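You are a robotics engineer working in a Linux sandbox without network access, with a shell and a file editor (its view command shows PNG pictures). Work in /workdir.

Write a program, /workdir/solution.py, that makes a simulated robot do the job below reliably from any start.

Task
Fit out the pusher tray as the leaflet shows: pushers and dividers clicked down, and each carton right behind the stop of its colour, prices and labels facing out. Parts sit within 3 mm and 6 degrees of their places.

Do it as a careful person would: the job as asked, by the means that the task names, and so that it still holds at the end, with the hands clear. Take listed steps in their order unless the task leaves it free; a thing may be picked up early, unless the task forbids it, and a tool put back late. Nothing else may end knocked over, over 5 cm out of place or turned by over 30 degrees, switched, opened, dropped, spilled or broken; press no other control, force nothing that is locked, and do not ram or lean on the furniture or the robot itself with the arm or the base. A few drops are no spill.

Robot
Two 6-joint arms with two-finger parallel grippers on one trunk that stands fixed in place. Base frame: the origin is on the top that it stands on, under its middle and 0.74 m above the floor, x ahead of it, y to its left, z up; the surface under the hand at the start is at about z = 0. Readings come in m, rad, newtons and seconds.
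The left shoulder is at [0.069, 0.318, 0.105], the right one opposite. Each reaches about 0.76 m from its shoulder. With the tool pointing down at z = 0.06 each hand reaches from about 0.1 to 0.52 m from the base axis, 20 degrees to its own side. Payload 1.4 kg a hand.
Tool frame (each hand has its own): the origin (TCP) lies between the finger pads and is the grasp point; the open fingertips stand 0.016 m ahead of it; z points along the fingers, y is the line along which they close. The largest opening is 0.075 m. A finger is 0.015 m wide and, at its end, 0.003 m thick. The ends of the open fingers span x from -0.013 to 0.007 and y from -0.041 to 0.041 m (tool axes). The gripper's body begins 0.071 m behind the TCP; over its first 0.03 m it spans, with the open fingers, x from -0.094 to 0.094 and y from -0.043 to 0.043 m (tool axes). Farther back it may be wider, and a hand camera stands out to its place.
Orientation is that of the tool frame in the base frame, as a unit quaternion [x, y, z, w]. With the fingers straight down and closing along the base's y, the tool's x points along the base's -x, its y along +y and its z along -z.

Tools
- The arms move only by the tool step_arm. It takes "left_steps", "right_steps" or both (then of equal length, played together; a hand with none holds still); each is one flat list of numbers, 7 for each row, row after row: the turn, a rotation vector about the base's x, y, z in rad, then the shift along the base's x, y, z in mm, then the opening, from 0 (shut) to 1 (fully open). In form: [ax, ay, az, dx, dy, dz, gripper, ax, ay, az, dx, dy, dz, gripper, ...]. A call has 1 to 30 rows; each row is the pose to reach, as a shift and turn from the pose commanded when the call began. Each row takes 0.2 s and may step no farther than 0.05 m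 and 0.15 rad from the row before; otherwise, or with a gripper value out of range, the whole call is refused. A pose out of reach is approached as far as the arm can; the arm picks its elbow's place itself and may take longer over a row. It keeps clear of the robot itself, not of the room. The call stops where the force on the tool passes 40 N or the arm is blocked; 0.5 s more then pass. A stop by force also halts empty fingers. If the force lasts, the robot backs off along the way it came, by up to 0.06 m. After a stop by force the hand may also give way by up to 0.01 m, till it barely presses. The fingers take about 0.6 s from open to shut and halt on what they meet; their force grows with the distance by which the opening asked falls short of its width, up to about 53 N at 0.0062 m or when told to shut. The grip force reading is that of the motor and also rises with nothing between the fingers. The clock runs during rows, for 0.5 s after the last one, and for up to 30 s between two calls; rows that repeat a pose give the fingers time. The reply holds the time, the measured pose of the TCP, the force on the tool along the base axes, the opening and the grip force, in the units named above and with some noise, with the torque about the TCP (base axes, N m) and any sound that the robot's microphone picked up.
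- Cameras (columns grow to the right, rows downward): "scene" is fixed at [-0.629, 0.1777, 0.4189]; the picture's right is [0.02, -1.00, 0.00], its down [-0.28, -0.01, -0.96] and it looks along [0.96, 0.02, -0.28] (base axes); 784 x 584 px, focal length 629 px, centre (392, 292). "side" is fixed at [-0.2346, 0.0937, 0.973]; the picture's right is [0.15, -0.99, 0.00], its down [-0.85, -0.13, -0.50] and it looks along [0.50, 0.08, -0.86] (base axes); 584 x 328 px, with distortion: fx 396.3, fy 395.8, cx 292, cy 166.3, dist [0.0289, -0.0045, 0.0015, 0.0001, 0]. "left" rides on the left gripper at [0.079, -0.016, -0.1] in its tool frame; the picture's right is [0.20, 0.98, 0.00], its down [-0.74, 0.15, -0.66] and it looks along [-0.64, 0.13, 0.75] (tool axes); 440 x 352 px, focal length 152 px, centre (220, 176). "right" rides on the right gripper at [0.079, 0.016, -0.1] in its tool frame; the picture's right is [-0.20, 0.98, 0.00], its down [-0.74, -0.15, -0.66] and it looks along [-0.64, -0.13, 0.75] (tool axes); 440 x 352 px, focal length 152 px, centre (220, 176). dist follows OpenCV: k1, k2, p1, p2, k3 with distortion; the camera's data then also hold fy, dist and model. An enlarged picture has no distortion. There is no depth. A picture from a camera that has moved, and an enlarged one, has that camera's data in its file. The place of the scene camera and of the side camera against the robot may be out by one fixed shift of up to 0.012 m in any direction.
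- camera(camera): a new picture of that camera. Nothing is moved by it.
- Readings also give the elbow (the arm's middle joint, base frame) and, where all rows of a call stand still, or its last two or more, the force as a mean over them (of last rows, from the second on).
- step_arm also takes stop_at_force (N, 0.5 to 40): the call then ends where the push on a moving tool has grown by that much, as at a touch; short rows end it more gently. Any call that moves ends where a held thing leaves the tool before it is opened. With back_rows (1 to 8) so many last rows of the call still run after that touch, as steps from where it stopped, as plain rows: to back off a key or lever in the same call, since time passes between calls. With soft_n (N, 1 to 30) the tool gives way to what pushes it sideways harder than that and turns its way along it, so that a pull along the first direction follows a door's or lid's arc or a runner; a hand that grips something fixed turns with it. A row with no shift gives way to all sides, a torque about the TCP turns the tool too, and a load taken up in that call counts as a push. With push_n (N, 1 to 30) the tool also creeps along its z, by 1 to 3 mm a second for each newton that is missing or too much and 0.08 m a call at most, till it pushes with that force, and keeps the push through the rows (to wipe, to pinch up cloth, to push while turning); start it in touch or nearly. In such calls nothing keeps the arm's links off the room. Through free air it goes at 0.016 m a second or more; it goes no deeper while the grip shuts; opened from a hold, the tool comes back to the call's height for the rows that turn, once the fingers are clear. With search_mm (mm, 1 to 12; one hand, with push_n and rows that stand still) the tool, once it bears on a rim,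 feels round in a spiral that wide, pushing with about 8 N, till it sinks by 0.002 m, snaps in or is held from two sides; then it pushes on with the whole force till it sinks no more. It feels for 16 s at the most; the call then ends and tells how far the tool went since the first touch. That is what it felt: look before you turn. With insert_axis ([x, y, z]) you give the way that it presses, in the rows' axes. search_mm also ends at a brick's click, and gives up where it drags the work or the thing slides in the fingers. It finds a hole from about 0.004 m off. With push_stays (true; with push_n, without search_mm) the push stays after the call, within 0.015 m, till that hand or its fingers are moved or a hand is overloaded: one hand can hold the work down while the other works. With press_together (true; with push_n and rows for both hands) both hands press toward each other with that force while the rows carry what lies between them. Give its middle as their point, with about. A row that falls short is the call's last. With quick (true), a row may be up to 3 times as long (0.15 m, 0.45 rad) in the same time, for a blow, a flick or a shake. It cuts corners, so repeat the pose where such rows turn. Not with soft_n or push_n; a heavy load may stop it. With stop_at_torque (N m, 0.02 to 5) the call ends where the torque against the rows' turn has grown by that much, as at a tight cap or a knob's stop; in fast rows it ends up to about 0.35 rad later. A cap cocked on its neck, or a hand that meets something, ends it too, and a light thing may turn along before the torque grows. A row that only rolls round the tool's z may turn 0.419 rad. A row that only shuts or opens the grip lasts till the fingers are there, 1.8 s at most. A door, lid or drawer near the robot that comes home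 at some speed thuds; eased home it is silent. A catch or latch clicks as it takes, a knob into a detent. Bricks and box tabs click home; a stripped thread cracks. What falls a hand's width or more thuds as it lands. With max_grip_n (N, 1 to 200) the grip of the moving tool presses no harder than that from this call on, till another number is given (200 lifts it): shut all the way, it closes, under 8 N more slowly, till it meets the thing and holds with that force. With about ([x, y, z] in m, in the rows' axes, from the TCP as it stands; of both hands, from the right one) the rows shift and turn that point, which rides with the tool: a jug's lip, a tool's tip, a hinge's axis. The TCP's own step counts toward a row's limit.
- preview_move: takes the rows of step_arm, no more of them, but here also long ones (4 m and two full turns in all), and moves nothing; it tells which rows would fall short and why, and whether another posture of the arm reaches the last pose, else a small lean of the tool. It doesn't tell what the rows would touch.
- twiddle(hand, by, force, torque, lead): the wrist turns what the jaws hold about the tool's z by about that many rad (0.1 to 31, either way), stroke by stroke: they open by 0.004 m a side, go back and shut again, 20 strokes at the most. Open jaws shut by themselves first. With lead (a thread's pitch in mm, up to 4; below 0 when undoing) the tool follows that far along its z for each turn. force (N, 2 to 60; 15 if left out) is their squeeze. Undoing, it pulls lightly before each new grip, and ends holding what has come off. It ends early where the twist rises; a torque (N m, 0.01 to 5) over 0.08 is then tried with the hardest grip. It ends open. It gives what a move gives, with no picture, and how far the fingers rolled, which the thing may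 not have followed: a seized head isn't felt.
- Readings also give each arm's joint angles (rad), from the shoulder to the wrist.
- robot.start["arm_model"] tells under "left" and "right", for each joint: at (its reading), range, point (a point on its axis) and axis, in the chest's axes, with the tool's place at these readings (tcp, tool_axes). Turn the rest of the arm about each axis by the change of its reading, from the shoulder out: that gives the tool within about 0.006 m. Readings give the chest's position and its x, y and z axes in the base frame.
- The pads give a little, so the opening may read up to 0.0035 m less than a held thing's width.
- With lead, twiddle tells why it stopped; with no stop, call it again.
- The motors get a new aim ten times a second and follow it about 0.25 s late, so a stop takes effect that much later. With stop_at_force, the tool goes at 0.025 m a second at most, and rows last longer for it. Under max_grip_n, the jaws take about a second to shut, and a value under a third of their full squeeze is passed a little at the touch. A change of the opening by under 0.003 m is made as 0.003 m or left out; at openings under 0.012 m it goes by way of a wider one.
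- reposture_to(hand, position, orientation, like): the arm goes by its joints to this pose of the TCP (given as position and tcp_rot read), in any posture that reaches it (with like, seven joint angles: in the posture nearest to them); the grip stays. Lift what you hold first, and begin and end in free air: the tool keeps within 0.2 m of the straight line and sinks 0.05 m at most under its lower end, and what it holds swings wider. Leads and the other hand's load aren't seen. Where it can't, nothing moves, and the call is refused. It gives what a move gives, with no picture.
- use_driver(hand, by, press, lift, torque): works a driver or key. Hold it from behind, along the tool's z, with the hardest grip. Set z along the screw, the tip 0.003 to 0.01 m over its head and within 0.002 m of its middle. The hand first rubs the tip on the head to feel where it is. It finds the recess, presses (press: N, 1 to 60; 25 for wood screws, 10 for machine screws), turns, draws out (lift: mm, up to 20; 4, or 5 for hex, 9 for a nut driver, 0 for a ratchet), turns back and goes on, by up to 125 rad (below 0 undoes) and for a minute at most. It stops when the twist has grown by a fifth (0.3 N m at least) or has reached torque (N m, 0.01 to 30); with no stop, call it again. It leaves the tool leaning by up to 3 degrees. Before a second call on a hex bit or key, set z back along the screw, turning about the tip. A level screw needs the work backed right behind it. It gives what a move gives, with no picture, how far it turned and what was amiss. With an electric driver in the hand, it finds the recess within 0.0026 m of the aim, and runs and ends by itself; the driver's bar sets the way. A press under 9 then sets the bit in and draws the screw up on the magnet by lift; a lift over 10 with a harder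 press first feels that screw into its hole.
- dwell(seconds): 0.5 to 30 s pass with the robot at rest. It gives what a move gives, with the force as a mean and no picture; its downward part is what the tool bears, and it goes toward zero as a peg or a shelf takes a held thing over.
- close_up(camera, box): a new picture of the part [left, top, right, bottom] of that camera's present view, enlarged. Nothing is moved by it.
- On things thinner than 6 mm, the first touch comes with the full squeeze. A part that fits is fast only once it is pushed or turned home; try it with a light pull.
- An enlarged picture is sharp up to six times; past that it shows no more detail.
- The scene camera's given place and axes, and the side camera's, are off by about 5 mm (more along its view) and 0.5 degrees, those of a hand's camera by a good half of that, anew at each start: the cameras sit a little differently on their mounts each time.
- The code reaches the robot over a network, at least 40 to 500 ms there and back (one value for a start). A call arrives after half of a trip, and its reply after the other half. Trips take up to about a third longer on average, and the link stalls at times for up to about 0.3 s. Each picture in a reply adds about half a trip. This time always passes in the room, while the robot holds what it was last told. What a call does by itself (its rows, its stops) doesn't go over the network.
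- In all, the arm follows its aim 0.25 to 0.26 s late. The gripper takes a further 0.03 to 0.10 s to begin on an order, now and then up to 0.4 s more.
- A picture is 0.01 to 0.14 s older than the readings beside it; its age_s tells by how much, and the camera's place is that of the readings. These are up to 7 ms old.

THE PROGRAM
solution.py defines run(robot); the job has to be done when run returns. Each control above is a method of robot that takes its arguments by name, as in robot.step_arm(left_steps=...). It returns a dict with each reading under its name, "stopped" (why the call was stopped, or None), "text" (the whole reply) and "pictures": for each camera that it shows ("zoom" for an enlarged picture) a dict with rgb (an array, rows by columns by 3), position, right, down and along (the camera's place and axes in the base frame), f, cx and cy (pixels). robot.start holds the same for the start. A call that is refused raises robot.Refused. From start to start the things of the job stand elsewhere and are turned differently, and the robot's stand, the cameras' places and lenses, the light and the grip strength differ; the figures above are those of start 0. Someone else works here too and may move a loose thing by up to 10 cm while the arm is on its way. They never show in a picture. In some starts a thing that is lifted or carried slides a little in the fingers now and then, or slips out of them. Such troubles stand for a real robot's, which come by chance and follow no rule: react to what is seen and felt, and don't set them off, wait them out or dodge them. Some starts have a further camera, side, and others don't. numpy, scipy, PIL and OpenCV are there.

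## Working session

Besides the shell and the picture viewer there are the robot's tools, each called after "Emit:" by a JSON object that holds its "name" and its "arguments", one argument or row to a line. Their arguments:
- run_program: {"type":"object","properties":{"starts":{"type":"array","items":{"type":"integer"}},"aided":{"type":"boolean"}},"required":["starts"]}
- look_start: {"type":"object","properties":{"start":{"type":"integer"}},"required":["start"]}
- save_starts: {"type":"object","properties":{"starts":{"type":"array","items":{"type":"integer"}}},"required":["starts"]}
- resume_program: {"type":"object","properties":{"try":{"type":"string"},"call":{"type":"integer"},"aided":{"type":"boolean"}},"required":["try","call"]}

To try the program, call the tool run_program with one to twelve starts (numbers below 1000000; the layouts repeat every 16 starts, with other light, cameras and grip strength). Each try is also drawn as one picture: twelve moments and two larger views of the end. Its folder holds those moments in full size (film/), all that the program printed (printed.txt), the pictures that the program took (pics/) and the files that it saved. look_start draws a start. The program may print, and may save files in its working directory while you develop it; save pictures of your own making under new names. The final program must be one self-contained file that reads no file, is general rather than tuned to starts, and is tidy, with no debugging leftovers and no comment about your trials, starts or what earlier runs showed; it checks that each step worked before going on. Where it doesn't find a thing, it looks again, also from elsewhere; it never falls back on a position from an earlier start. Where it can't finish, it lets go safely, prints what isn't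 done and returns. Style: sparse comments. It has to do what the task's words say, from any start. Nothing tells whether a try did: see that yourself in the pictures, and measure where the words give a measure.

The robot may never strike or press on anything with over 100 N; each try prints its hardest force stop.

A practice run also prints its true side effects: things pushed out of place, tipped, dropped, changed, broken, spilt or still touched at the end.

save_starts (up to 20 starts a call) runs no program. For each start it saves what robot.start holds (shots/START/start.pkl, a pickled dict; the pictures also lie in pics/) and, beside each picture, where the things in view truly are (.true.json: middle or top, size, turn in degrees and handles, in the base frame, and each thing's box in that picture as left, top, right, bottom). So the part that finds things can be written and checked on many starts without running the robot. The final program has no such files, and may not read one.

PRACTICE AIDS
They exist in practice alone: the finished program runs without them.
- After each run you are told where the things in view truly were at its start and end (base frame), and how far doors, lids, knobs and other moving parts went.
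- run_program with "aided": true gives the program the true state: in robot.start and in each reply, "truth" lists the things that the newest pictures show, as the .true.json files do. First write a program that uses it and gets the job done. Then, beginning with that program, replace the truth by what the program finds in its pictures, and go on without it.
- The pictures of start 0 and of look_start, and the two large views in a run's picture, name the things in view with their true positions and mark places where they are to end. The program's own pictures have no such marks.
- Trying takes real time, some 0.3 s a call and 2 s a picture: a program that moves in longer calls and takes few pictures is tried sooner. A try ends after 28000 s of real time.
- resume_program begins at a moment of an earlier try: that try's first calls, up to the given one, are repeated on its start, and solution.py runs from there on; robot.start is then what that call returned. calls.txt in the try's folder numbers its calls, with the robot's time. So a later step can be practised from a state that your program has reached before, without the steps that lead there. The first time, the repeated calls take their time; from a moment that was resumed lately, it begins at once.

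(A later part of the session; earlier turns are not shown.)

Emit:
{"name": "run_program", "arguments": {
  "starts": [32,33,34,36],
  "aided": true
}}

```text
start 32: the program ran to its end; ended at 2489 s after 884 calls; force stops 5, the hardest at 40 N; side effects: none; picture: runs/023_start32/film.png
truly, at the start (base frame, m): shelf tray middle [0.368, 0.171, 0.013], turned -138.0 degrees; red lane stop middle [0.373, 0.401, 0.034], turned -116.0 degrees; hot spice carton middle [0.167, 0.055, 0.048], turned -142.0 degrees; green lane stop middle [0.44, 0.542, 0.034], turned -116.0 degrees; stew spice carton middle [0.187, 0.228, 0.048], turned -158.0 degrees; blue lane stop middle [0.406, 0.471, 0.034], turned -116.0 degrees; fish spice carton middle [0.065, 0.117, 0.048], turned -157.0 degrees; pusher track middle [0.256, -0.171, 0.017], turned -144.0 degrees; pusher track middle [0.275, -0.059, 0.017], turned -128.0 degrees; pusher track middle [0.299, 0.027, 0.017], turned 43.0 degrees; shelf divider middle [0.548, 0.233, 0.026], turned -145.0 degrees; shelf divider middle [0.579, 0.287, 0.026], turned -131.0 degrees; shelf divider middle [0.586, 0.341, 0.026], turned -137.0 degrees; shelf divider middle [0.661, 0.371, 0.026], turned -149.0 degrees; pusher paddle middle [0.28, -0.204, 0.033], slid to 0.0002 (shut 0.0, open 0.114); pusher paddle middle [0.308, -0.084, 0.033], slid to 0.0002 (shut 0.0, open 0.114)
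truly, at the end (base frame, m): shelf tray middle [0.368, 0.171, 0.013], turned -138.0 degrees; red lane stop middle [0.357, 0.278, 0.034], turned -138.0 degrees; hot spice carton middle [0.256, -0.003, 0.048], turned 21.0 degrees; green lane stop middle [0.316, 0.24, 0.034], turned -138.0 degrees; stew spice carton middle [0.327, 0.226, 0.07], turned -138.0 degrees; blue lane stop middle [0.268, 0.197, 0.034], turned -138.0 degrees; fish spice carton middle [0.28, 0.185, 0.07], turned -138.0 degrees; pusher track middle [0.419, 0.211, 0.029], turned -138.0 degrees; pusher track middle [0.377, 0.173, 0.029], turned -138.0 degrees; pusher track middle [0.33, 0.13, 0.029], turned -138.0 degrees; shelf divider middle [0.355, 0.153, 0.038], turned -138.0 degrees; shelf divider middle [0.399, 0.193, 0.038], turned -138.0 degrees; shelf divider middle [0.304, 0.107, 0.038], turned -138.0 degrees; shelf divider middle [0.438, 0.228, 0.038], turned -138.0 degrees; pusher paddle middle [0.357, 0.1, 0.045], slid to 0.0002 (shut 0.0, open 0.114); pusher paddle middle [0.405, 0.143, 0.045], slid to 0.0002 (shut 0.0, open 0.114)
truly, parts that move: pusher paddle slides from 0 (shut) to 114 (open) mm: 0.2 at the start, 0.2 to 0.2 on the way, 0.2 at the end
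Trying again: the left arm did not get to the end of its move.
Trying again: the left arm did not get to the end of its move.
Trying again: the left arm did not get to the end of its move.
Trying again: the left arm did not get to the end of its move.
Trying again: the left arm did not get to the end of its move.
Trying again: the blue stop does not go in.
Trying again: something is in the way of the left hand.
Trying again: something is in the way of the left hand.
Trying again: the red carton is not where it was.
halted

start 33: the program ran to its end; ended at 1722 s after 765 calls; force stops 1, the hardest at 100 N; side effects: none; picture: runs/023_start33/film.png
truly, at the start (base frame, m): shelf tray middle [0.293, 0.296, 0.013], turned -96.0 degrees; red lane stop middle [0.244, 0.515, 0.034], turned -95.0 degrees; hot spice carton middle [0.156, -0.062, 0.048], turned -83.0 degrees; green lane stop middle [0.258, 0.67, 0.034], turned -95.0 degrees; stew spice carton middle [0.189, 0.134, 0.048], turned -72.0 degrees; blue lane stop middle [0.251, 0.593, 0.034], turned -95.0 degrees; fish spice carton middle [0.107, 0.142, 0.048], turned -149.0 degrees; pusher track middle [0.48, 0.287, 0.017], turned 156.0 degrees; pusher track middle [0.358, 0.105, 0.017], turned -102.0 degrees; pusher track middle [0.513, -0.063, 0.017], turned -175.0 degrees; shelf divider middle [0.409, 0.444, 0.026], turned -91.0 degrees; shelf divider middle [0.424, 0.507, 0.026], turned -81.0 degrees; shelf divider middle [0.487, 0.562, 0.026], turned -85.0 degrees; shelf divider middle [0.508, 0.613, 0.026], turned -84.0 degrees; stop holder middle [0.251, 0.593, 0.012], turned -95.0 degrees; pusher paddle middle [0.517, -0.104, 0.033], slid to 0.0002 (shut 0.0, open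 0.114)
truly, at the end (base frame, m): shelf tray middle [0.293, 0.296, 0.013], turned -96.0 degrees; red lane stop middle [0.213, 0.369, 0.034], turned -96.0 degrees; hot spice carton middle [0.231, 0.366, 0.07], turned -96.0 degrees; green lane stop middle [0.207, 0.313, 0.034], turned -96.0 degrees; stew spice carton middle [0.223, 0.312, 0.07], turned -96.0 degrees; blue lane stop middle [0.2, 0.25, 0.034], turned -96.0 degrees; fish spice carton middle [0.217, 0.248, 0.07], turned -96.0 degrees; pusher track middle [0.303, 0.36, 0.029], turned -96.0 degrees; pusher track middle [0.291, 0.24, 0.029], turned -96.0 degrees; pusher track middle [0.298, 0.304, 0.03], turned -96.0 degrees; shelf divider middle [0.306, 0.386, 0.038], turned -96.0 degrees; shelf divider middle [0.294, 0.274, 0.038], turned -96.0 degrees; shelf divider middle [0.301, 0.334, 0.038], turned -96.0 degrees; shelf divider middle [0.287, 0.207, 0.038], turned -96.0 degrees
truly, parts that move: pusher paddle slides from 0 (shut) to 114 (open) mm: 0.2 at the start, 0 to 0.2 on the way, 0.2 at the end
No click was heard from a pusher.
Trying again: the left arm did not get to the end of its move.
Trying again: the left arm did not get to the end of its move.
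Trying again: the green stop does not sit right.
All parts are in the tray.

start 34: the program ran to its end; ended at 1740 s after 705 calls; force stops 0; side effects: none; picture: runs/023_start34/film.png
truly, at the start (base frame, m): shelf tray middle [0.421, 0.23, 0.013], turned -138.0 degrees; red lane stop middle [0.351, 0.427, 0.034], turned -136.0 degrees; hot spice carton middle [0.222, 0.106, 0.048], turned -142.0 degrees; green lane stop middle [0.464, 0.534, 0.034], turned -136.0 degrees; stew spice carton middle [0.224, 0.242, 0.048], turned -46.0 degrees; blue lane stop middle [0.407, 0.48, 0.034], turned -136.0 degrees; fish spice carton middle [0.133, 0.176, 0.048], turned -118.0 degrees; pusher track middle [0.358, 0.065, 0.017], turned -133.0 degrees; pusher track middle [0.313, -0.018, 0.017], turned -124.0 degrees; pusher track middle [0.23, -0.147, 0.017], turned -133.0 degrees; shelf divider middle [0.585, 0.279, 0.026], turned -141.0 degrees; shelf divider middle [0.624, 0.318, 0.026], turned -134.0 degrees; shelf divider middle [0.61, 0.391, 0.026], turned -139.0 degrees; shelf divider middle [0.665, 0.473, 0.026], turned -170.0 degrees; pusher paddle middle [0.26, -0.175, 0.033], slid to 0.0002 (shut 0.0, open 0.114); pusher paddle middle [0.348, -0.041, 0.033], slid to 0.0002 (shut 0.0, open 0.114)
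truly, at the end (base frame, m): shelf tray middle [0.421, 0.23, 0.013], turned -138.0 degrees; red lane stop middle [0.411, 0.337, 0.034], turned -138.0 degrees; hot spice carton middle [0.422, 0.322, 0.07], turned -138.0 degrees; green lane stop middle [0.369, 0.3, 0.034], turned -138.0 degrees; stew spice carton middle [0.381, 0.285, 0.07], turned -138.0 degrees; blue lane stop middle [0.321, 0.257, 0.034], turned -138.0 degrees; fish spice carton middle [0.331, 0.243, 0.07], turned -137.0 degrees; pusher track middle [0.471, 0.27, 0.029], turned -138.0 degrees; pusher track middle [0.429, 0.232, 0.029], turned -138.0 degrees; pusher track middle [0.382, 0.19, 0.029], turned -138.0 degrees; shelf divider middle [0.49, 0.287, 0.038], turned -138.0 degrees; shelf divider middle [0.452, 0.252, 0.038], turned -138.0 degrees; shelf divider middle [0.407, 0.212, 0.038], turned -138.0 degrees; shelf divider middle [0.356, 0.167, 0.038], turned 42.0 degrees; stop holder middle [0.407, 0.48, 0.012], turned -136.0 degrees; pusher paddle middle [0.409, 0.159, 0.045], slid to 0.0002 (shut 0.0, open 0.114)
truly, parts that move: pusher paddle slides from 0 (shut) to 114 (open) mm: 0.2 at the start, -0 to 0.2 on the way, 0.2 at the end
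All parts are in the tray.

start 36: the program ran to its end; ended at 2512 s after 959 calls; force stops 0; side effects: none; picture: runs/023_start36/film.png
truly, at the start (base frame, m): shelf tray middle [0.443, 0.204, 0.013], turned -138.0 degrees; red lane stop middle [0.346, 0.41, 0.034], turned -150.0 degrees; hot spice carton middle [0.095, 0.086, 0.048], turned -107.0 degrees; green lane stop middle [0.481, 0.488, 0.034], turned -150.0 degrees; stew spice carton middle [0.288, 0.098, 0.048], turned -25.0 degrees; blue lane stop middle [0.413, 0.449, 0.034], turned -150.0 degrees; fish spice carton middle [0.156, 0.182, 0.048], turned -166.0 degrees; pusher track middle [0.412, 0.004, 0.017], turned -134.0 degrees; pusher track middle [0.347, -0.035, 0.017], turned -135.0 degrees; pusher track middle [0.257, -0.085, 0.017], turned -132.0 degrees; shelf divider middle [0.631, 0.231, 0.026], turned -129.0 degrees; shelf divider middle [0.664, 0.271, 0.026], turned -132.0 degrees; shelf divider middle [0.662, 0.339, 0.026], turned -141.0 degrees; shelf divider middle [0.699, 0.398, 0.026], turned -117.0 degrees; pusher paddle middle [0.288, -0.112, 0.033], slid to 0.0002 (shut 0.0, open 0.114); pusher paddle middle [0.376, -0.065, 0.033], slid to 0.0002 (shut 0.0, open 0.114)
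truly, at the end (base frame, m): shelf tray middle [0.444, 0.204, 0.013], turned -138.0 degrees; red lane stop middle [0.433, 0.312, 0.034], turned -138.0 degrees; hot spice carton middle [0.223, 0.283, 0.048], turned -115.0 degrees; green lane stop middle [0.392, 0.274, 0.034], turned -138.0 degrees; stew spice carton middle [0.288, 0.098, 0.048], turned -25.0 degrees; blue lane stop middle [0.344, 0.231, 0.034], turned -138.0 degrees; fish spice carton middle [0.356, 0.217, 0.07], turned -138.0 degrees; pusher track middle [0.452, 0.206, 0.029], turned -138.0 degrees; pusher track middle [0.494, 0.244, 0.029], turned -138.0 degrees; pusher track middle [0.405, 0.163, 0.029], turned -138.0 degrees; shelf divider middle [0.38, 0.141, 0.038], turned -138.0 degrees; shelf divider middle [0.43, 0.186, 0.038], turned -138.0 degrees; shelf divider middle [0.474, 0.227, 0.038], turned -138.0 degrees; shelf divider middle [0.513, 0.261, 0.038], turned -138.0 degrees; pusher paddle middle [0.432, 0.133, 0.045], slid to 0.0002 (shut 0.0, open 0.114); stop holder middle [0.413, 0.45, 0.012], turned -149.0 degrees
truly, parts that move: pusher paddle slides from 0 (shut) to 114 (open) mm: 0.2 at the start, 0.2 to 0.2 on the way, 0.2 at the end
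Trying again: something is in the way of the left hand.
Trying again: something is in the way of the left hand.
Trying again: the red stop does not go in.
Trying again: the red stop does not go in.
Trying again: the red carton does not sit right.
Trying again: something is in the way of the left hand.
Trying again: something is in the way of the left hand.
Trying again: no free way for the left arm.
Trying again: no free way for the left arm.
halted
```

```bash
cd /workdir; grep -n -E "STEP|TROUBLE|reply|END" runs/023_start33/log.txt | cut -c1-220
```

```text
52: 249 c158 STEP pusher [481.1 284.4   0. ] 0.9 l[0,65,28 w25 t0] 0
59: 277 c168 STEP pusher held 0.5 l[-0,64,28 w25 t0] 0
78: 353 c198 STEP pusher [359.3 103.5   0. ] 0.9 l[0,65,28 w25 t0] 0
89: 386 c210 STEP pusher held 0.4 l[-0,62,27 w25 t5] 0
110: 463 c242 STEP pusher [511.3 -64.5   0. ] 3.9 r[0,65,28 w25 t0]table l[0,65,28 w25 t0] 0
119: 499 c256 STEP pusher held 3.9 r[0,67,24 w25 t0]table l[0,65,28 w25 t0] 0
126: 536 c268 STEP pusher [189.2  15.4   0. ] 0.9 l[0,65,28 w25 t0] 0
136: 567 c280 STEP pusher held 0.8 l[-0,65,27 w25 t0] 0
170: 698 c332 STEP divider [410.8 444.3   0. ] 1.0 l[0,-27,42 w3 t15] 0
180: 724 c342 STEP divider held 0.2 l[-0,-29,40 w3 t15] 0
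197: 794 c368 STEP divider [491.5 563.8   0. ] 1.0 l[0,27,42 w3 t15] 0
207: 821 c379 STEP divider held 0.3 l[-0,27,41 w3 t15] 0
225: 893 c406 STEP divider [426.1 508.5   0. ] 1.0 l[0,27,42 w3 t15] 0
233: 919 c416 STEP divider held 0.3 l[-0,28,42 w3 t15] 0
249:1000 c440    reply left [-0.3  0.1 18.4] None 
250:1006 c443    reply left [-0.9 -0.1  0.2] None 
251:1006 c443 TROUBLE the left arm did not get to the end of its move
261:1045 c459 STEP divider [512.5 615.6   0. ] 1.4 l[0,-4,41 w3 t30] 0
269:1074 c470 STEP divider held 0.7 l[0,-3,42 w3 t30] 0
288:1158 c494    reply left [-0.2 -2.4 23.6] None 
289:1162 c496    reply left [-1.5  0.   6.7] stopped in row 1 (left hand): the force on the tool passed its limit at 100 N (the readings are from after the stop); the commanded pose is now the measured one 
290:1162 c496 TROUBLE the left arm did not get to the end of its move
292:1167 c497 STEP green stop [259.5 673.8  12. ] 0.7 l[2,0,42 w4 t15] 0
304:1200 c510 STEP green stop held 0.6 l[0,0,42 w4 t15] 0
318:1266 c533 TROUBLE the green stop does not sit right
320:1266 c533 STEP blue stop [252.7 595.8  12. ] 0.7 l[2,0,42 w4 t15] 0
329:1294 c543 STEP blue stop held 0.3 l[3,0,40 w4 t15] 0
342:1353 c562 STEP red stop [245.4 517.4  12. ] 1.4 l[13,0,42 w4 t0] 0
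350:1383 c572 STEP red stop held 15.4 l[23,-0,50 w4 t14]air r[-8,0,10 w4 t90]air l[13,0,42 w4 t0] 0
360:1455 c588 STEP red stop held 7.8 r[-7,-1,10 w4 t90]air l[13,0,42 w4 t0] 0
371:1520 c605 STEP red stop held 0.3 l[12,-0,43 w4 t0] 0
384:1588 c624 STEP green stop [212.3 312.4  11.9] 1.8 l[2,0,42 w4 t15] 0
394:1619 c635 STEP green stop held 0.3 l[2,-0,44 w4 t15] 0
407:1682 c655 STEP blue carton [107.1 141.6   0. ] 0.0 l[-0,0,85 w30 t0] 0
415:1708 c665 STEP blue carton held 0.0 l[-1,-0,88 w30 t1] 0
433:1775 c688 STEP red carton [155.7 -61.1   0. ] 0.1 l[-0,0,85 w30 t0] 0
443:1801 c699 STEP red carton held 0.1 l[1,0,85 w30 t0] 0
462:1876 c723 STEP green carton [190.1 133.3   0. ] 0.6 l[-9,0,85 w30 t0] 0
470:1899 c733 STEP green carton held 0.1 l[-11,0,85 w30 t1] 0
503:1990 c765 END 411 MB 94 s cpu
```

View /workdir/runs/023_start34/film.png

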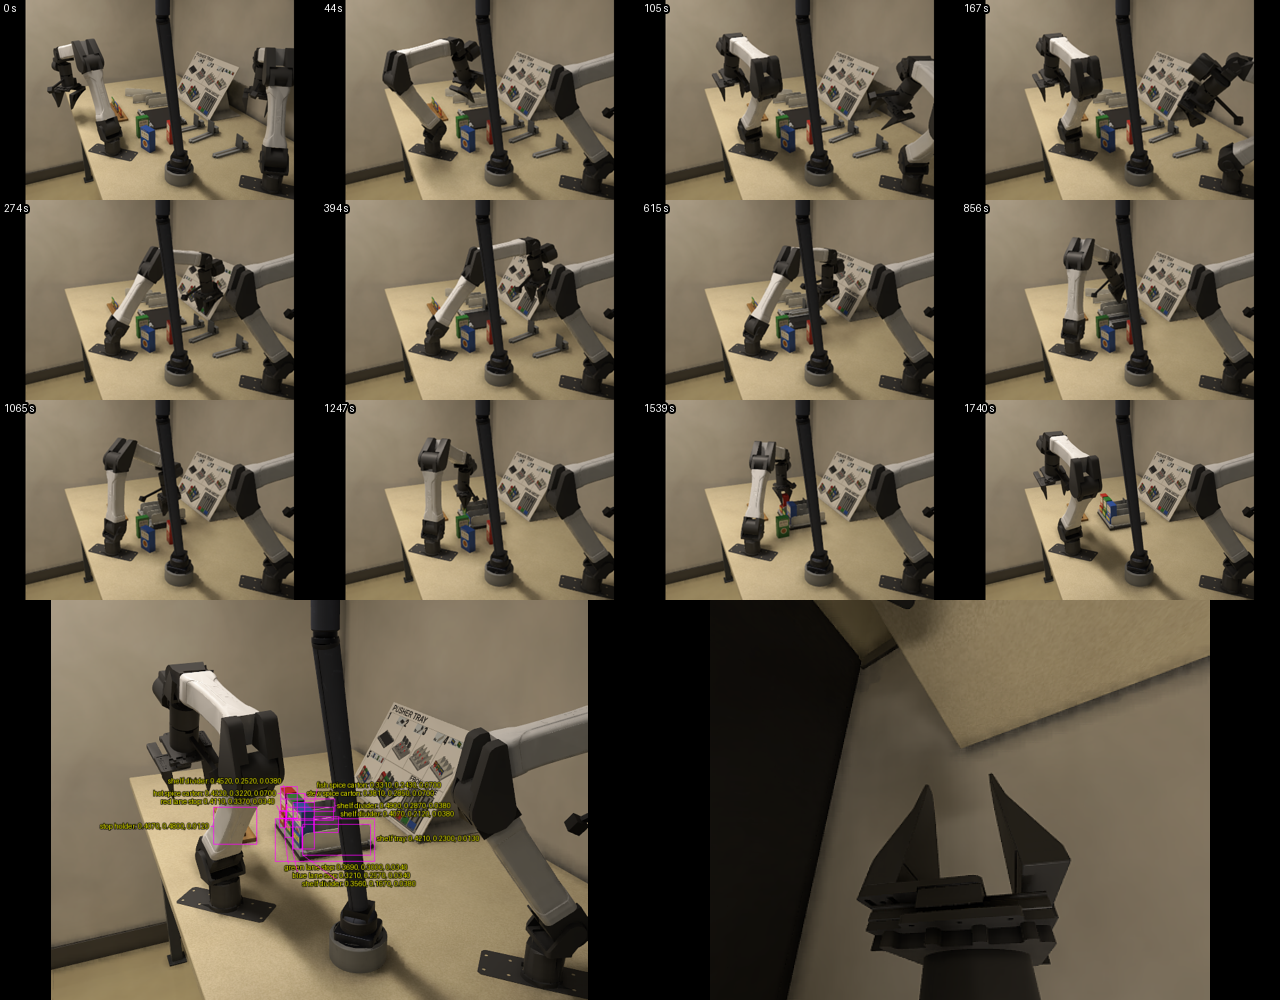

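```bash
cd /workdir; sed -n '136,168p;233,318p' runs/023_start33/log.txt | cut -c1-200
```

```text
 567 c280 STEP pusher held 0.8 l[-0,65,27 w25 t0] 0
 576 c284    grip 0.80 186 [-0.3  0.1  0.7 -0.1  0.1  0.2] gap 25.2
 577 c284    tray 0.71 299 [ 0.4  0.3 -0.9 -0.6 -0.1 -0. ]
 584 c285    settle 0 [ 0.1 -0.3  0.6  0.3 -0.  -0. ] 0.7
 585 c287    grip 0.77 173 [-0.2 -0.1  0.3  0.1  0.1  0.1] gap 25.2
 585 c287    tray 0.66 295 [-0.3  0.2  0.  -0.7 -0.2 -0. ]
 600 c289    settle 1 [ 0.3 -0.3  0.2  0.2  0.1 -0.1] 0.7
 606 c290    lower 0.001 [-0.9 -0.2  2.5] [ 0.1 -0.1 -0.1] [-1.8 -0.2  1.7] set()
 608 c291    bear 9.0 [ 0.1 -0.7 -0.6] [-0.1 -0.   0.2 -0.2  0.  -0.1] [2.5 1.1 7.7] set()
 620 c296 CK
 626 c301    tray 0.82 555 [-0.6  0.6 -0.2 -0.4 -0.1  0.2]
 626 c301    seated? pusher 0.70 0.70 244 [ 0.6 -0.3  2.2 -0.5  0.7 -0.2]
 631 c302    settle 0 [ 0.5  0.1 -1.8 -0.4 -0.1  0.1] 0.9
 637 c304    bear 9.0 [-0.4  0.6 -0.8] [-0.1 -0.   0.2 -0.1 -0.4 -0.1] [-1.5 -0.3  5.2] set()
 638 c305    bear 13.5 [-0.4  0.9 -1.1] [-0.1  0.   0.2 -0.2 -0.5 -0.1] [-1.2 -0.7  9.1] set()
 641 c306    bear 18.0 [-0.2  0.6 -1.5] [-0.2  0.1  0.2 -0.3 -0.5 -0.1] [-1.4 -2.1 12.1] set()
 643 c307    bear 22.5 [-0.2  0.8 -1.9] [-0.3  0.1  0.3 -0.4 -0.6 -0. ] [-1.5 -1.1 17.3] set()
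 645 c308    bear 27.0 [-0.3  1.5 -2.1] [-0.1  0.1  0.3 -0.5 -0.6 -0. ] [-0.1 -0.8 22.5] set()
 647 c309    bear 31.5 [-2.   0.9 -3.8] [-0.2  0.4  0.6 -0.5 -0.6  0. ] [-2.1 -0.6 24.5] set()
 649 c310    bear 36.0 [-3.   1.3 -5.6] [-0.1  0.7  0.7 -0.6 -0.7 -0. ] [-0.3 -1.7 27.7] set()
 651 c311    bear 40.5 [-3.3  1.1 -6.1] [-0.2  0.7  0.9 -0.7 -0.7 -0.1] [-0.5 -1.5 32.2] set()
 659 c314 CK
 664 c319    tray 0.66 797 [-0.2  0.6 -0.1 -0.4 -0.1  0. ]
 664 c319    seated? pusher 0.69 0.69 242 [ 0.7 -0.3  2.  -0.6  0.6 -0.1]
 668 c320    settle 0 [ 0.5 -0.1 -1.1 -0.1 -0.1 -0.1] 0.7
 674 c322    bear 9.0 [-0.3  0.9 -0.6] [ 0.1  0.1  0.1 -0.1 -0.2  0. ] [-1.1  0.   4.4] set()
 676 c323    bear 13.5 [-0.3  1.  -1. ] [-0.   0.   0.2 -0.2 -0.4 -0.1] [ 0.3 -1.3  9.2] set()
 678 c324    bear 18.0 [-0.3  1.1 -1.6] [ 0.   0.1  0.3 -0.3 -0.4 -0.1] [-1.  -1.4 12.6] set()
 680 c325    bear 22.5 [-0.3  0.6 -2. ] [-0.2  0.1  0.3 -0.4 -0.5 -0.1] [-1.9 -1.7 17.9] set()
 682 c326    bear 27.0 [-0.4  1.7 -2.1] [ 0.1  0.1  0.3 -0.4 -0.5 -0.1] [-2. -1. 22.] set()
 684 c327    bear 31.5 [-2.2  0.8 -4. ] [-0.2  0.3  0.7 -0.5 -0.6 -0.2] [-2.5 -0.2 25.2] set()
 686 c328    bear 36.0 [-3.5  1.3 -5.8] [ 0.   0.7  0.8 -0.6 -0.5 -0. ] [-1.  -0.9 28.6] set()
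 689 c329    bear 40.5 [-3.5  1.2 -6.2] [-0.1  0.7  0.8 -0.6 -0.7 -0.1] [-2.2 -2.1 32.8] set()
 919 c416 STEP divider held 0.3 l[-0,28,42 w3 t15] 0
 926 c421    grip 0.80 139 [-0.5  0.3  1.6 -0.2  0.1  0.1] gap 2.1
 927 c421    tray 0.79 1029 [ 0.5  0.  -0.3  0.  -0.3 -0.2]
 934 c422    settle 0 [-0.2  0.7 -0.6 -0.2 -0.   0.1] 0.9
 936 c425    grip 0.83 138 [-0.   0.1  0.4  0.  -0.1 -0.1] gap 2.1
 937 c425    tray 0.82 961 [ 0.8 -0.2 -0.2 -0.  -0.2 -0.2]
 950 c427    creep [-1.6  1.3 -1.8] [-0.3  0.4  0.1] lag [-1.6  1.3 -1.8] [-0.9 -0.6 -0.7]
 957 c428    settle 0 [ 0.7  0.6 -0.6 -0.2 -0.1 -0.1] 1.2
 959 c431    grip 0.87 130 [ 0.   0.1  0.1 -0.   0.  -0.2] gap 2.1
 959 c431    tray 0.77 902 [-0.1  0.  -0.2  0.  -0.2  0.1]
 981 c434    settle 2 [-0.1  0.1 -0.1  0.  -0.2 -0.1] 0.4
 987 c435    lower 0.001 [-0.3 -0.6  2.8] [-0.1  0.1  0.1] [-0.9  0.4  3.9] set()
 990 c436    bear 9.0 [-0.4 -0.3 -0.6] [-0.   0.2  0.   0.   0.1  0.1] [ 0.3 -0.4  5.2] set()
 993 c437    bear 13.5 [-0.7 -0.3 -1. ] [-0.   0.1  0.1 -0.   0.1  0.1] [-0.4  0.6 10.6] set()
 995 c438    bear 18.0 [-1.2 -0.2 -1.2] [ 0.   0.1  0.2  0.1  0.1 -0. ] [-1.5  0.7 11.7] set()
 998 c439    bear 22.5 [-1.5 -0.3 -1.5] [-0.   0.2  0.2  0.1  0.1 -0. ] [-1.2  0.7 15.9] set()
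1000 c440    reply left [-0.3  0.1 18.4] None 
1006 c443    reply left [-0.9 -0.1  0.2] None 
1006 c443 TROUBLE the left arm did not get to the end of its move
1006 c443 CK
1016 c449    tray 0.74 877 [ 0.4  0.6 -0.2 -0.2 -0.1 -0.3]
1016 c449    seated? divider 0.79 0.79 215 [ 1.  -0.5  0.4  0.2 -1.6  0. ]
1025 c451    settle 1 [ 0.4 -3.3  2.1  0.   0.8 -0.1] 3.4
1032 c453    bear 9.0 [-0.8 -1.3 -0.7] [-0.1  0.1  0.   0.1  0.3  0. ] [1.9 0.6 8. ] set()
1034 c454    bear 13.5 [-1.2 -1.7 -1.2] [-0.3  0.   0.2 -0.1  0.3 -0. ] [ 0.9  0.2 13.5] set()
1036 c455    bear 18.0 [-1.4 -1.7 -1.6] [-0.2  0.1  0.2 -0.1  0.4 -0. ] [ 0.1  1.4 16.2] set()
1038 c456    bear 22.5 [-1.9 -2.1 -2.7] [-0.3  0.2  0.4 -0.2  0.4 -0.1] [ 1.5 -0.8 21.2] {'snap'}
1045 c459 CK
1045 c459 STEP divider [512.5 615.6   0. ] 1.4 l[0,-4,41 w3 t30] 0
1051 c463    confirm divider 0.79 125 [ 1.2 -4.   0.   0.1  0.2  0. ]
1055 c464    settle 0 [ 3.1 -0.6  1.4 -0.1  1.  -0.2] 2.3
1059 c465    creep [ -1.8  -1.8 -12.1] [ 0.4  1.1 -0.2] lag [ -1.8  -1.8 -12.1] [-0.4  0.  -2. ]
1062 c466    creep [1.5 1.4 0.3] [-0.1  0.   0.2] lag [ 0.5  0.4 -7. ] [ 1.4  0.8 -0.5]
1064 c467    shut gap 2.1 [-0.6  0.9  0.1]
1074 c470    grip 0.71 44 [-1.1 -0.3 -0.4  0.2  0.2  0. ] gap 2.1
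1074 c470 CK
1074 c470 STEP divider held 0.7 l[0,-3,42 w3 t30] 0
1083 c474    grip 0.75 144 [-0.4  0.   0.7 -0.2  0.1  0.3] gap 2.1
1084 c474    tray 0.71 244 [ 1.4 -0.8 -0.4 -0.3 -0.6 -0. ]
1092 c475    settle 0 [ 1.   0.5 -0.6 -0.3  0.3  0.5] 1.9
1093 c477    grip 0.76 146 [-0.1  0.  -0.1 -0.1 -0.2  0.1] gap 2.1
1093 c477    tray 0.74 266 [ 1.5 -0.7 -0.9 -0.2 -0.7 -0.1]
1107 c479    creep [-2.3  2.2 -2.2] [-0.5  0.4  0.2] lag [-2.3  2.2 -2.2] [-0.6  1.3 -2.1]
1110 c480    creep [-0.1  1.3  0.2] [-0.3  0.   0. ] lag [-1.5  2.5 -1.1] [-0.8 -0.1 -1.6]
1118 c481    settle 0 [ 1.5  0.9  0.2 -0.3  0.3 -0.1] 2.1
1120 c484    grip 0.81 182 [ 0.3  0.5  0.  -0.1 -0.1 -0.4] gap 2.1
1120 c484    tray 0.76 482 [ 0.5 -0.8 -0.6 -0.3 -0.7  0.2]
1135 c486    settle 1 [-0.1 -0.5 -0.  -0.   0.1 -0.2] 0.7
1141 c487    lower 0.001 [ 0.  -0.1  1.1] [ 0.   0.2 -0. ] [ 0.3 -0.1  3. ] set()
1144 c488    bear 9.0 [-1.4 -0.1 -0.9] [-0.1  0.   0.1  0.2  0.1 -0. ] [ 0.1 -0.5  5.3] set()
1146 c489    bear 13.5 [-2.2  0.3 -1.7] [-0.   0.1  0.2  0.3  0.2 -0. ] [-0.1 -0.2  9.5] set()
1149 c490    bear 18.0 [-3.7  0.7 -2.2] [-0.   0.2  0.1  0.8  0.3  0. ] [ 1.5 -1.8 14.6] set()
1151 c491    bear 22.5 [-5.1  1.3 -5. ] [-0.   0.6  0.3  0.8  0.3  0.1] [ 1.  -0.7 16.6] set()
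1154 c492    bear 27.0 [-7.5  1.8 -7.2] [-0.2  0.6  0.7  0.9  0.4 -0.1] [ 0.6 -0.5 19.8] set()
1156 c493    bear 31.5 [-8.2  1.9 -7.9] [-0.1  0.5  0.9  0.8  0.5 -0.1] [ 1.1 -1.5 22.2] set()
1158 c494    reply left [-0.2 -2.4 23.6] None 
1162 c496    reply left [-1.5  0.   6.7] stopped in row 1 (left hand): the force on the tool passed its limit at 100 N (the readings are from after the stop); the commanded pose is now the measured on
1162 c496 TROUBLE the left arm did not get to the end of its move
1162 c496 CK
1167 c497 STEP green stop [259.5 673.8  12. ] 0.7 l[2,0,42 w4 t15] 0
1173 c501    confirm green stop 0.79 55 [-2.2  2.3 -1.1 -0.2  0.1 -1. ]
1173 c501    review stop holder 0.68 121 3.2
1173 c501    review red stop 0.00 0 0.0
1173 c501    review blue stop 0.56 18 2.1
1182 c503    settle 1 [ 1.2  2.4  5.1 -0.4  1.3  0.1] 3.2
1186 c504    creep [-3.  -0.8 -5.4] [-0.4  0.9  0.1] lag [-3.  -0.8 -5.4] [ 0.1  0.9 -0.8]
1187 c505    creep [-0.3  0.5 -3.1] [-0.1  0.4  0.3] lag [-2.   0.1 -6.3] [ 1.   0.7 -0.7]
1189 c506    creep [-0.2  0.8 -1.1] [0.1 0.2 0.1] lag [-2.1  0.8 -6.2] [ 0.  -0.3 -0.7]
1191 c507    shut gap 3.1 [-0.2 -0.2  0.1]
1200 c510    grip 0.66 15 [-1.9 -0.3 -0.4 -0.  -0.2  0. ] gap 3.1
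1200 c510 CK
1200 c510 STEP green stop held 0.6 l[0,0,42 w4 t15] 0
1210 c514    grip 0.85 47 [-0.7 -0.1 -0.4 -0.2  1.1  0.2] gap 3.1
1211 c514    tray 0.69 571 [-0.2  0.5 -0.4 -0.3  0.3 -0.1]
1219 c515    settle 0 [-1.2  1.4 -1.1 -0.4 -0.2  0. ] 2.1
1219 c517    grip 0.73 43 [-0.3 -0.  -0.  -0.2  0.6  0.1] gap 3.1
1220 c517    tray 0.71 479 [-0.7  0.5  0.1 -0.3  0.1  0.1]
1236 c519    settle 1 [-0.   0.9 -0.3  0.   0.1  0.3] 1.1
1243 c520    lower 0.001 [-0.1  1.1 -2.7] [-0.4 -0.2  0.1] [-0.6 -0.5 -0.8] set()
1246 c521    bear 9.0 [-0.3  0.2 -0.4] [ 0.1 -0.1  0.1 -0.1  0.   0. ] [0.7 0.6 5.6] set()
1249 c522    bear 13.5 [-0.7  0.2 -0.5] [ 0.1 -0.2  0.2 -0.   0.   0. ] [ 0.3  1.4 10.1] set()
1261 c529    tray 0.67 512 [-0.7  0.1 -0.7 -0.4  0.2  0. ]
1261 c529    seated? green stop 0.61 0.61 43 [ 0.9  2.8 -0.2 -0.2  0.  -0.3]
1266 c533    tray 0.66 539 [ 1.8  0.7 -0.2 -0.1 -0.1 -0.3]
1266 c533    seated? green stop 0.23 0.72 42 [ 1.3  3.5 -0.4 -0.8 -0.4  0.3]
1266 c533 TROUBLE the green stop does not sit right
```

```bash
cd /workdir; ls runs/023_start33 | head; grep -n -E "^ *(29[0-6]|43[89]|44[0-3]|49[3-6])\b" runs/023_start33/calls.txt | cut -c1-400; grep -c snap runs/023_start33/calls.txt; python3 - <<'E'
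import json,numpy as np
np.set_printoptions(precision=3,suppress=True,linewidth=200)
for l in open('/workdir/runs/023_start33/truth.jsonl'):
    c,T=json.loads(l)
    if 280<c<345 or 440<c<520: print(c,[(t['name'][:9],t['centre'],t['yaw'],t.get('tilt')) for t in T if ('track' in t['name'] and c<400 or 'divider' in t['name'] and c>400) and t['centre'][0]<.33])
R=np.loadtxt('/workdir/runs/023_start33/rec.txt')
for r in R[(R[:,0]>=435)&(R[:,0]<=444)|(R[:,0]>=487)&(R[:,0]<=497)]: print(int(r[0]),r[2:8],r[8:14],r[14:17])
E
```

```text
calls.txt
ck
film
film.png
fits
log.txt
pics
printed.txt
rec.txt
solution.py
290:290 604.3 s step_arm
291:291 605.7 s step_arm
292:292 607.2 s step_arm
293:293 608.4 s step_arm
294:294 610.0 s step_arm
295:295 613.8 s step_arm
296:296 616.3 s step_arm
438:438 922.4 s step_arm
439:439 923.7 s step_arm
440:440 924.9 s step_arm
441:441 926.1 s step_arm
442:442 927.6 s step_arm
443:443 928.6 s step_arm
493:493 1052.4 s step_arm
494:494 1053.4 s step_arm
495:495 1054.6 s step_arm
496:496 1055.4 s step_arm
0
283 [('pusher tr', [0.303, 0.36, 0.029], -96.0, 0), ('pusher tr', [0.291, 0.24, 0.029], -96.0, 0), ('pusher tr', [0.298, 0.303, 0.079], -95.0, 1)]
286 [('pusher tr', [0.303, 0.36, 0.029], -96.0, 0), ('pusher tr', [0.291, 0.24, 0.029], -96.0, 0), ('pusher tr', [0.298, 0.303, 0.042], -96.0, 1)]
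299 [('pusher tr', [0.303, 0.36, 0.029], -96.0, 0), ('pusher tr', [0.291, 0.24, 0.029], -96.0, 0), ('pusher tr', [0.297, 0.304, 0.031], -96.0, 1)]
317 [('pusher tr', [0.303, 0.36, 0.029], -96.0, 0), ('pusher tr', [0.291, 0.24, 0.029], -96.0, 0), ('pusher tr', [0.297, 0.304, 0.031], -96.0, 1)]
335 [('pusher tr', [0.303, 0.36, 0.029], -96.0, 0), ('pusher tr', [0.291, 0.24, 0.029], -96.0, 0), ('pusher tr', [0.297, 0.304, 0.031], -96.0, 1)]
342 [('pusher tr', [0.303, 0.36, 0.029], -96.0, 0), ('pusher tr', [0.291, 0.24, 0.029], -96.0, 0), ('pusher tr', [0.297, 0.304, 0.031], -96.0, 1)]
447 [('shelf div', [0.306, 0.385, 0.038], -96.0, 0), ('shelf div', [0.294, 0.274, 0.039], -96.0, 0), ('shelf div', [0.301, 0.334, 0.038], -96.0, 0)]
462 [('shelf div', [0.306, 0.385, 0.038], -96.0, 0), ('shelf div', [0.294, 0.274, 0.038], -96.0, 0), ('shelf div', [0.301, 0.334, 0.038], -96.0, 0)]
470 [('shelf div', [0.306, 0.385, 0.038], -96.0, 0), ('shelf div', [0.294, 0.274, 0.038], -96.0, 0), ('shelf div', [0.301, 0.334, 0.038], -96.0, 0)]
473 [('shelf div', [0.306, 0.385, 0.038], -96.0, 0), ('shelf div', [0.294, 0.274, 0.038], -96.0, 0), ('shelf div', [0.301, 0.334, 0.038], -96.0, 0), ('shelf div', [0.285, 0.206, 0.146], -97.0, 2)]
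476 [('shelf div', [0.306, 0.385, 0.038], -96.0, 0), ('shelf div', [0.294, 0.274, 0.038], -96.0, 0), ('shelf div', [0.301, 0.334, 0.038], -96.0, 0), ('shelf div', [0.287, 0.207, 0.12], -97.0, 1)]
482 [('shelf div', [0.306, 0.385, 0.038], -96.0, 0), ('shelf div', [0.294, 0.274, 0.038], -96.0, 0), ('shelf div', [0.301, 0.334, 0.038], -96.0, 0), ('shelf div', [0.286, 0.206, 0.054], -96.0, 0)]
500 [('shelf div', [0.306, 0.386, 0.038], -96.0, 0), ('shelf div', [0.294, 0.274, 0.038], -96.0, 0), ('shelf div', [0.301, 0.334, 0.038], -96.0, 0), ('shelf div', [0.287, 0.207, 0.038], -96.0, 0)]
510 [('shelf div', [0.306, 0.386, 0.038], -96.0, 0), ('shelf div', [0.294, 0.274, 0.038], -96.0, 0), ('shelf div', [0.301, 0.334, 0.038], -96.0, 0), ('shelf div', [0.287, 0.207, 0.038], -96.0, 0)]
513 [('shelf div', [0.306, 0.386, 0.038], -96.0, 0), ('shelf div', [0.294, 0.274, 0.038], -96.0, 0), ('shelf div', [0.301, 0.334, 0.038], -96.0, 0), ('shelf div', [0.287, 0.207, 0.038], -96.0, 0)]
516 [('shelf div', [0.306, 0.386, 0.038], -96.0, 0), ('shelf div', [0.294, 0.274, 0.038], -96.0, 0), ('shelf div', [0.301, 0.334, 0.038], -96.0, 0), ('shelf div', [0.287, 0.207, 0.038], -96.0, 0)]
435 [-0.116 -0.302  2.35   0.818  1.559 -0.008] [-0.121 -0.304  2.336  0.837  1.557 -0.01 ] [-0.9  0.4  3.9]
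436 [-0.121 -0.283  2.366  0.853  1.557 -0.01 ] [-0.121 -0.301  2.336  0.838  1.559 -0.008] [ 0.3 -0.4  5.2]
437 [-0.121 -0.273  2.381  0.862  1.557 -0.01 ] [-0.121 -0.302  2.338  0.837  1.559 -0.009] [-0.4  0.6 10.6]
438 [-0.121 -0.263  2.396  0.87   1.557 -0.01 ] [-0.121 -0.302  2.339  0.838  1.559 -0.01 ] [-1.5  0.7 11.7]
439 [-0.121 -0.252  2.41   0.878  1.556 -0.01 ] [-0.121 -0.301  2.339  0.839  1.559 -0.011] [-1.2  0.7 15.9]
440 [-0.122 -0.299  2.339  0.84   1.559 -0.01 ] [-0.122 -0.299  2.339  0.84   1.559 -0.01 ] [-0.3  0.1 18.4]
441 [-0.122 -0.299  2.339  0.84   1.559 -0.01 ] [-0.122 -0.299  2.339  0.839  1.559 -0.01 ] [-0.9  1.2 18.1]
442 [-0.122 -0.299  2.339  0.84   1.559 -0.01 ] [-0.122 -0.259  2.401  0.868  1.558 -0.011] [-0.2 -0.2  0.1]
443 [-0.121 -0.26   2.402  0.882  1.559 -0.01 ] [-0.121 -0.26   2.402  0.882  1.559 -0.01 ] [-0.9 -0.1  0.2]
444 [-0.121 -0.292  1.911  1.405  1.559 -0.01 ] [-0.121 -0.289  1.934  1.401  1.559 -0.008] [-1.  -0.1 -2.3]
487 [-0.467 -0.395  2.45   0.579  1.39  -0.319] [-0.466 -0.394  2.441  0.59   1.391 -0.32 ] [ 0.3 -0.1  3. ]
488 [-0.466 -0.369  2.477  0.658  1.402 -0.32 ] [-0.468 -0.394  2.442  0.594  1.393 -0.321] [ 0.1 -0.5  5.3]
489 [-0.466 -0.357  2.495  0.692  1.408 -0.32 ] [-0.466 -0.393  2.444  0.596  1.395 -0.32 ] [-0.1 -0.2  9.5]
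490 [-0.466 -0.345  2.513  0.726  1.414 -0.32 ] [-0.467 -0.391  2.442  0.604  1.397 -0.32 ] [ 1.5 -1.8 14.6]
491 [-0.466 -0.332  2.531  0.76   1.419 -0.319] [-0.467 -0.384  2.446  0.604  1.397 -0.319] [ 1.  -0.7 16.6]
492 [-0.466 -0.32   2.549  0.793  1.425 -0.319] [-0.469 -0.384  2.453  0.606  1.397 -0.322] [ 0.6 -0.5 19.8]
493 [-0.466 -0.308  2.567  0.827  1.43  -0.319] [-0.468 -0.385  2.456  0.605  1.4   -0.322] [ 1.1 -1.5 22.2]
494 [-0.468 -0.381  2.457  0.602  1.401 -0.322] [-0.468 -0.381  2.457  0.602  1.401 -0.322] [-0.2 -2.4 23.6]
495 [-0.468 -0.381  2.457  0.602  1.401 -0.322] [-0.468 -0.381  2.457  0.602  1.401 -0.322] [ 0.8 -1.5 23.7]
496 [-0.468 -0.367  2.487  0.634  1.413 -0.327] [-0.468 -0.367  2.487  0.634  1.413 -0.327] [-1.5  0.   6.7]
497 [-0.468 -0.389  1.987  1.156  1.413 -0.327] [-0.462 -0.399  2.026  1.144  1.426 -0.32 ] [-0.7  0.3 -1.4]
```

```bash
cd /workdir; for s in 32 33 34 36; do echo == $s; grep -E "snap|STEP.*held" runs/023_start$s/log.txt | grep -E "snap|pusher|divider" | cut -c1-130; done
```

```text
== 32
 420 c189 STEP pusher held 2.2 r[-0,68,27 w25 t14] 0
 526 c221    bear 27.0 [-0.1  0.9 -2.3] [-0.1  0.3  0.2 -0.2 -0.4  0. ] [-0.9  0.5 25.8] {'snap'}
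 577 c238 STEP pusher held 3.8 r[-0,-3,18 w28 t15]table l[0,63,28 w25 t15] 0
 659 c262 STEP pusher held 2.0 l[-1,63,24 w25 t15] 0
 731 c288    bear 22.5 [ 1.8  2.8 -3.7] [-0.   0.3 -0.  -0.5 -1.   0.2] [-0.8 -1.9 18.3] {'snap'}
 781 c304 STEP pusher held 3.8 r[-1,-47,18 w28 t1]table l[0,63,28 w25 t15] 0
 865 c329 STEP pusher held 0.8 l[-1,62,28 w25 t14] 0
 953 c357    bear 27.0 [-0.4  0.4 -3.3] [-0.1  0.2  0.4 -0.4 -0.3  0. ] [ 0.5  0.3 24.9] {'snap'}
 997 c372 STEP divider held 0.3 l[-0,-34,41 w3 t20] 0
1126 c415    bear 27.0 [-0.9  1.8 -2.7] [-0.2  0.4 -0.   0.2 -0.8  0. ] [ 0.2 -0.1 24.6] {'snap'}
1164 c428 STEP divider held 0.6 l[-0,-7,38 w3 t30] 0
1261 c452    bear 31.5 [-7.   3.1 -9. ] [ 0.   1.   0.3  1.2 -0.4  0.2] [ 2.6 -0.9 24.1] {'snap'}
1313 c470 STEP divider held 0.2 l[-0,-27,42 w3 t15] 0
1393 c492    bear 22.5 [-1.8  1.7 -2.2] [-0.   0.2  0.3  0.1 -0.1  0.1] [-2.5  0.5 17.9] {'snap'}
1437 c509 STEP divider held 0.6 l[0,28,43 w3 t30] 0
1513 c529    bear 22.5 [-4.3  0.8 -4.1] [-0.1  0.2  0.4  0.5 -0.4 -0.2] [ 1.6 -0.4 18.7] {'snap'}
== 33
 277 c168 STEP pusher held 0.5 l[-0,64,28 w25 t0] 0
 345 c195    bear 27.0 [ 2.1  3.1 -4.2] [ 0.   0.3  0.2 -1.2 -0.6 -0. ] [-0.2 -0.6 22.3] {'snap'}
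 386 c210 STEP pusher held 0.4 l[-0,62,27 w25 t5] 0
 454 c239    bear 27.0 [ 1.6 -3.6 -5.2] [ 0.1  0.2  0.2 -1.5  0.7 -0.2] [-0.7  0.9 23.4] {'snap'}
 499 c256 STEP pusher held 3.9 r[0,67,24 w25 t0]table l[0,65,28 w25 t0] 0
 567 c280 STEP pusher held 0.8 l[-0,65,27 w25 t0] 0
 724 c342 STEP divider held 0.2 l[-0,-29,40 w3 t15] 0
 781 c363    bear 27.0 [-3.2 -1.9 -4.2] [-0.1  0.2  0.8 -0.2  0.1 -0. ] [-2.1 -0.2 20.4] {'snap'}
 821 c379 STEP divider held 0.3 l[-0,27,41 w3 t15] 0
 882 c401    bear 31.5 [-5.4 -1.1 -6.3] [-0.1  0.4  1.1 -0.2 -0.1 -0.1] [-1.1  0.7 23.2] {'snap'}
 919 c416 STEP divider held 0.3 l[-0,28,42 w3 t15] 0
1038 c456    bear 22.5 [-1.9 -2.1 -2.7] [-0.3  0.2  0.4 -0.2  0.4 -0.1] [ 1.5 -0.8 21.2] {'snap'}
1074 c470 STEP divider held 0.7 l[0,-3,42 w3 t30] 0
== 34
 279 c164 STEP pusher held 0.2 l[-0,62,30 w25 t14] 0
 362 c195    bear 27.0 [-0.1  0.2 -4.3] [-0.1  0.4  0.3 -0.5 -0.2 -0.1] [-0.6 -0.4 22.5] {'snap'}
 399 c208 STEP pusher held 1.7 l[-0,63,25 w25 t14] 0
 480 c239    bear 27.0 [ 0.6  0.3 -3.9] [-0.1  0.4  0.3 -0.6 -0.2  0.1] [-3.4  0.2 24.6] {'snap'}
 526 c255 STEP pusher held 3.7 r[1,62,25 w25 t1]table l[1,62,25 w25 t1] 0
 589 c276 STEP pusher held 1.3 l[0,66,28 w25 t0] 0
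 656 c302    bear 27.0 [ 1.8 -0.1 -4.5] [-0.1  0.5  0.3 -0.9 -0.3  0. ] [-4.5 -0.2 18.9] {'snap'}
 694 c315 STEP divider held 0.6 l[-0,6,40 w3 t30] 0
 756 c334    bear 22.5 [-3.7  1.3 -4.9] [-0.   0.3  0.4  0.4 -0.6  0. ] [ 0.5 -0.6 18.8] {'snap'}
 801 c351 STEP divider held 0.6 l[0,-7,41 w3 t29] 0
 880 c373    bear 27.0 [-6.   1.7 -7.2] [ 0.   0.4  0.7  0.5 -0.5  0.1] [ 1.1 -0.3 22.9] {'snap'}
 922 c390 STEP divider held 0.6 l[1,-7,37 w3 t30] 0
 993 c410    bear 22.5 [-4.2  1.1 -4.1] [-0.1  0.3  0.4  0.5 -0.4 -0.1] [ 1.1  0.5 17.9] {'snap'}
1036 c425 STEP divider held 0.2 l[0,25,44 w3 t14] 0
1210 c471    bear 22.5 [-1.5  0.3 -2.4] [ 0.1  0.2  0.3 -0.1  0.2  0.1] [-0.4 -1.3 18.7] {'snap'}
== 36
 286 c179 STEP pusher held 1.7 l[-1,62,24 w25 t14] 0
 368 c210    bear 27.0 [ 2.8  3.6 -5.9] [ 0.1  0.4  0.2 -1.  -1.2  0.1] [ 0.5  0.  24.6] {'snap'}
 453 c242 STEP pusher held 4.1 r[0,63,26 w25 t15]table l[0,63,28 w25 t15] 0
 512 c263 STEP pusher held 0.8 l[-1,65,28 w25 t14] 0
 596 c294    bear 31.5 [-0.1  0.1 -6.3] [-0.2  0.8  0.2 -0.5 -0.5 -0.1] [-0.2  0.7 27. ] {'snap'}
 639 c308 STEP pusher held 4.2 r[0,63,29 w25 t15]table l[0,63,28 w25 t15] 0
 704 c329 STEP pusher held 1.5 l[-1,66,26 w25 t14] 0
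 797 c359    bear 27.0 [-0.3  0.3 -5.4] [-0.1  0.4  0.6 -0.7 -0.3 -0.1] [ 0.3 -0.2 24. ] {'snap'}
 835 c373 STEP divider held 0.7 l[-0,30,40 w3 t30] 0
 970 c418    bear 27.0 [-4.3  3.2 -7.4] [-0.2  0.7  0.5  0.4 -1.   0. ] [-0.1 -0.1 21.6] {'snap'}
1008 c433 STEP divider held 1.2 l[1,-16,33 w3 t45] 0
1145 c469    bear 18.0 [-3.   4.  -5.4] [ 0.3  0.3  0.3  0.6 -0.7  0.1] [ 4.6 -0.1 11.5] {'snap'}
1186 c485 STEP divider held 0.7 l[0,-7,40 w3 t29] 0
1263 c506    bear 22.5 [-3.6  2.1 -5.5] [ 0.1  0.4  0.4  0.3 -0.5  0.1] [-0.6  1.  17.5] {'snap'}
1304 c521 STEP divider held 1.2 l[0,-31,39 w3 t44] 0
1376 c541    bear 22.5 [-3.8  2.8 -6.6] [ 0.2  0.3  0.7  0.1 -0.8 -0. ] [ 0.2  1.8 17. ] {'snap'}
```

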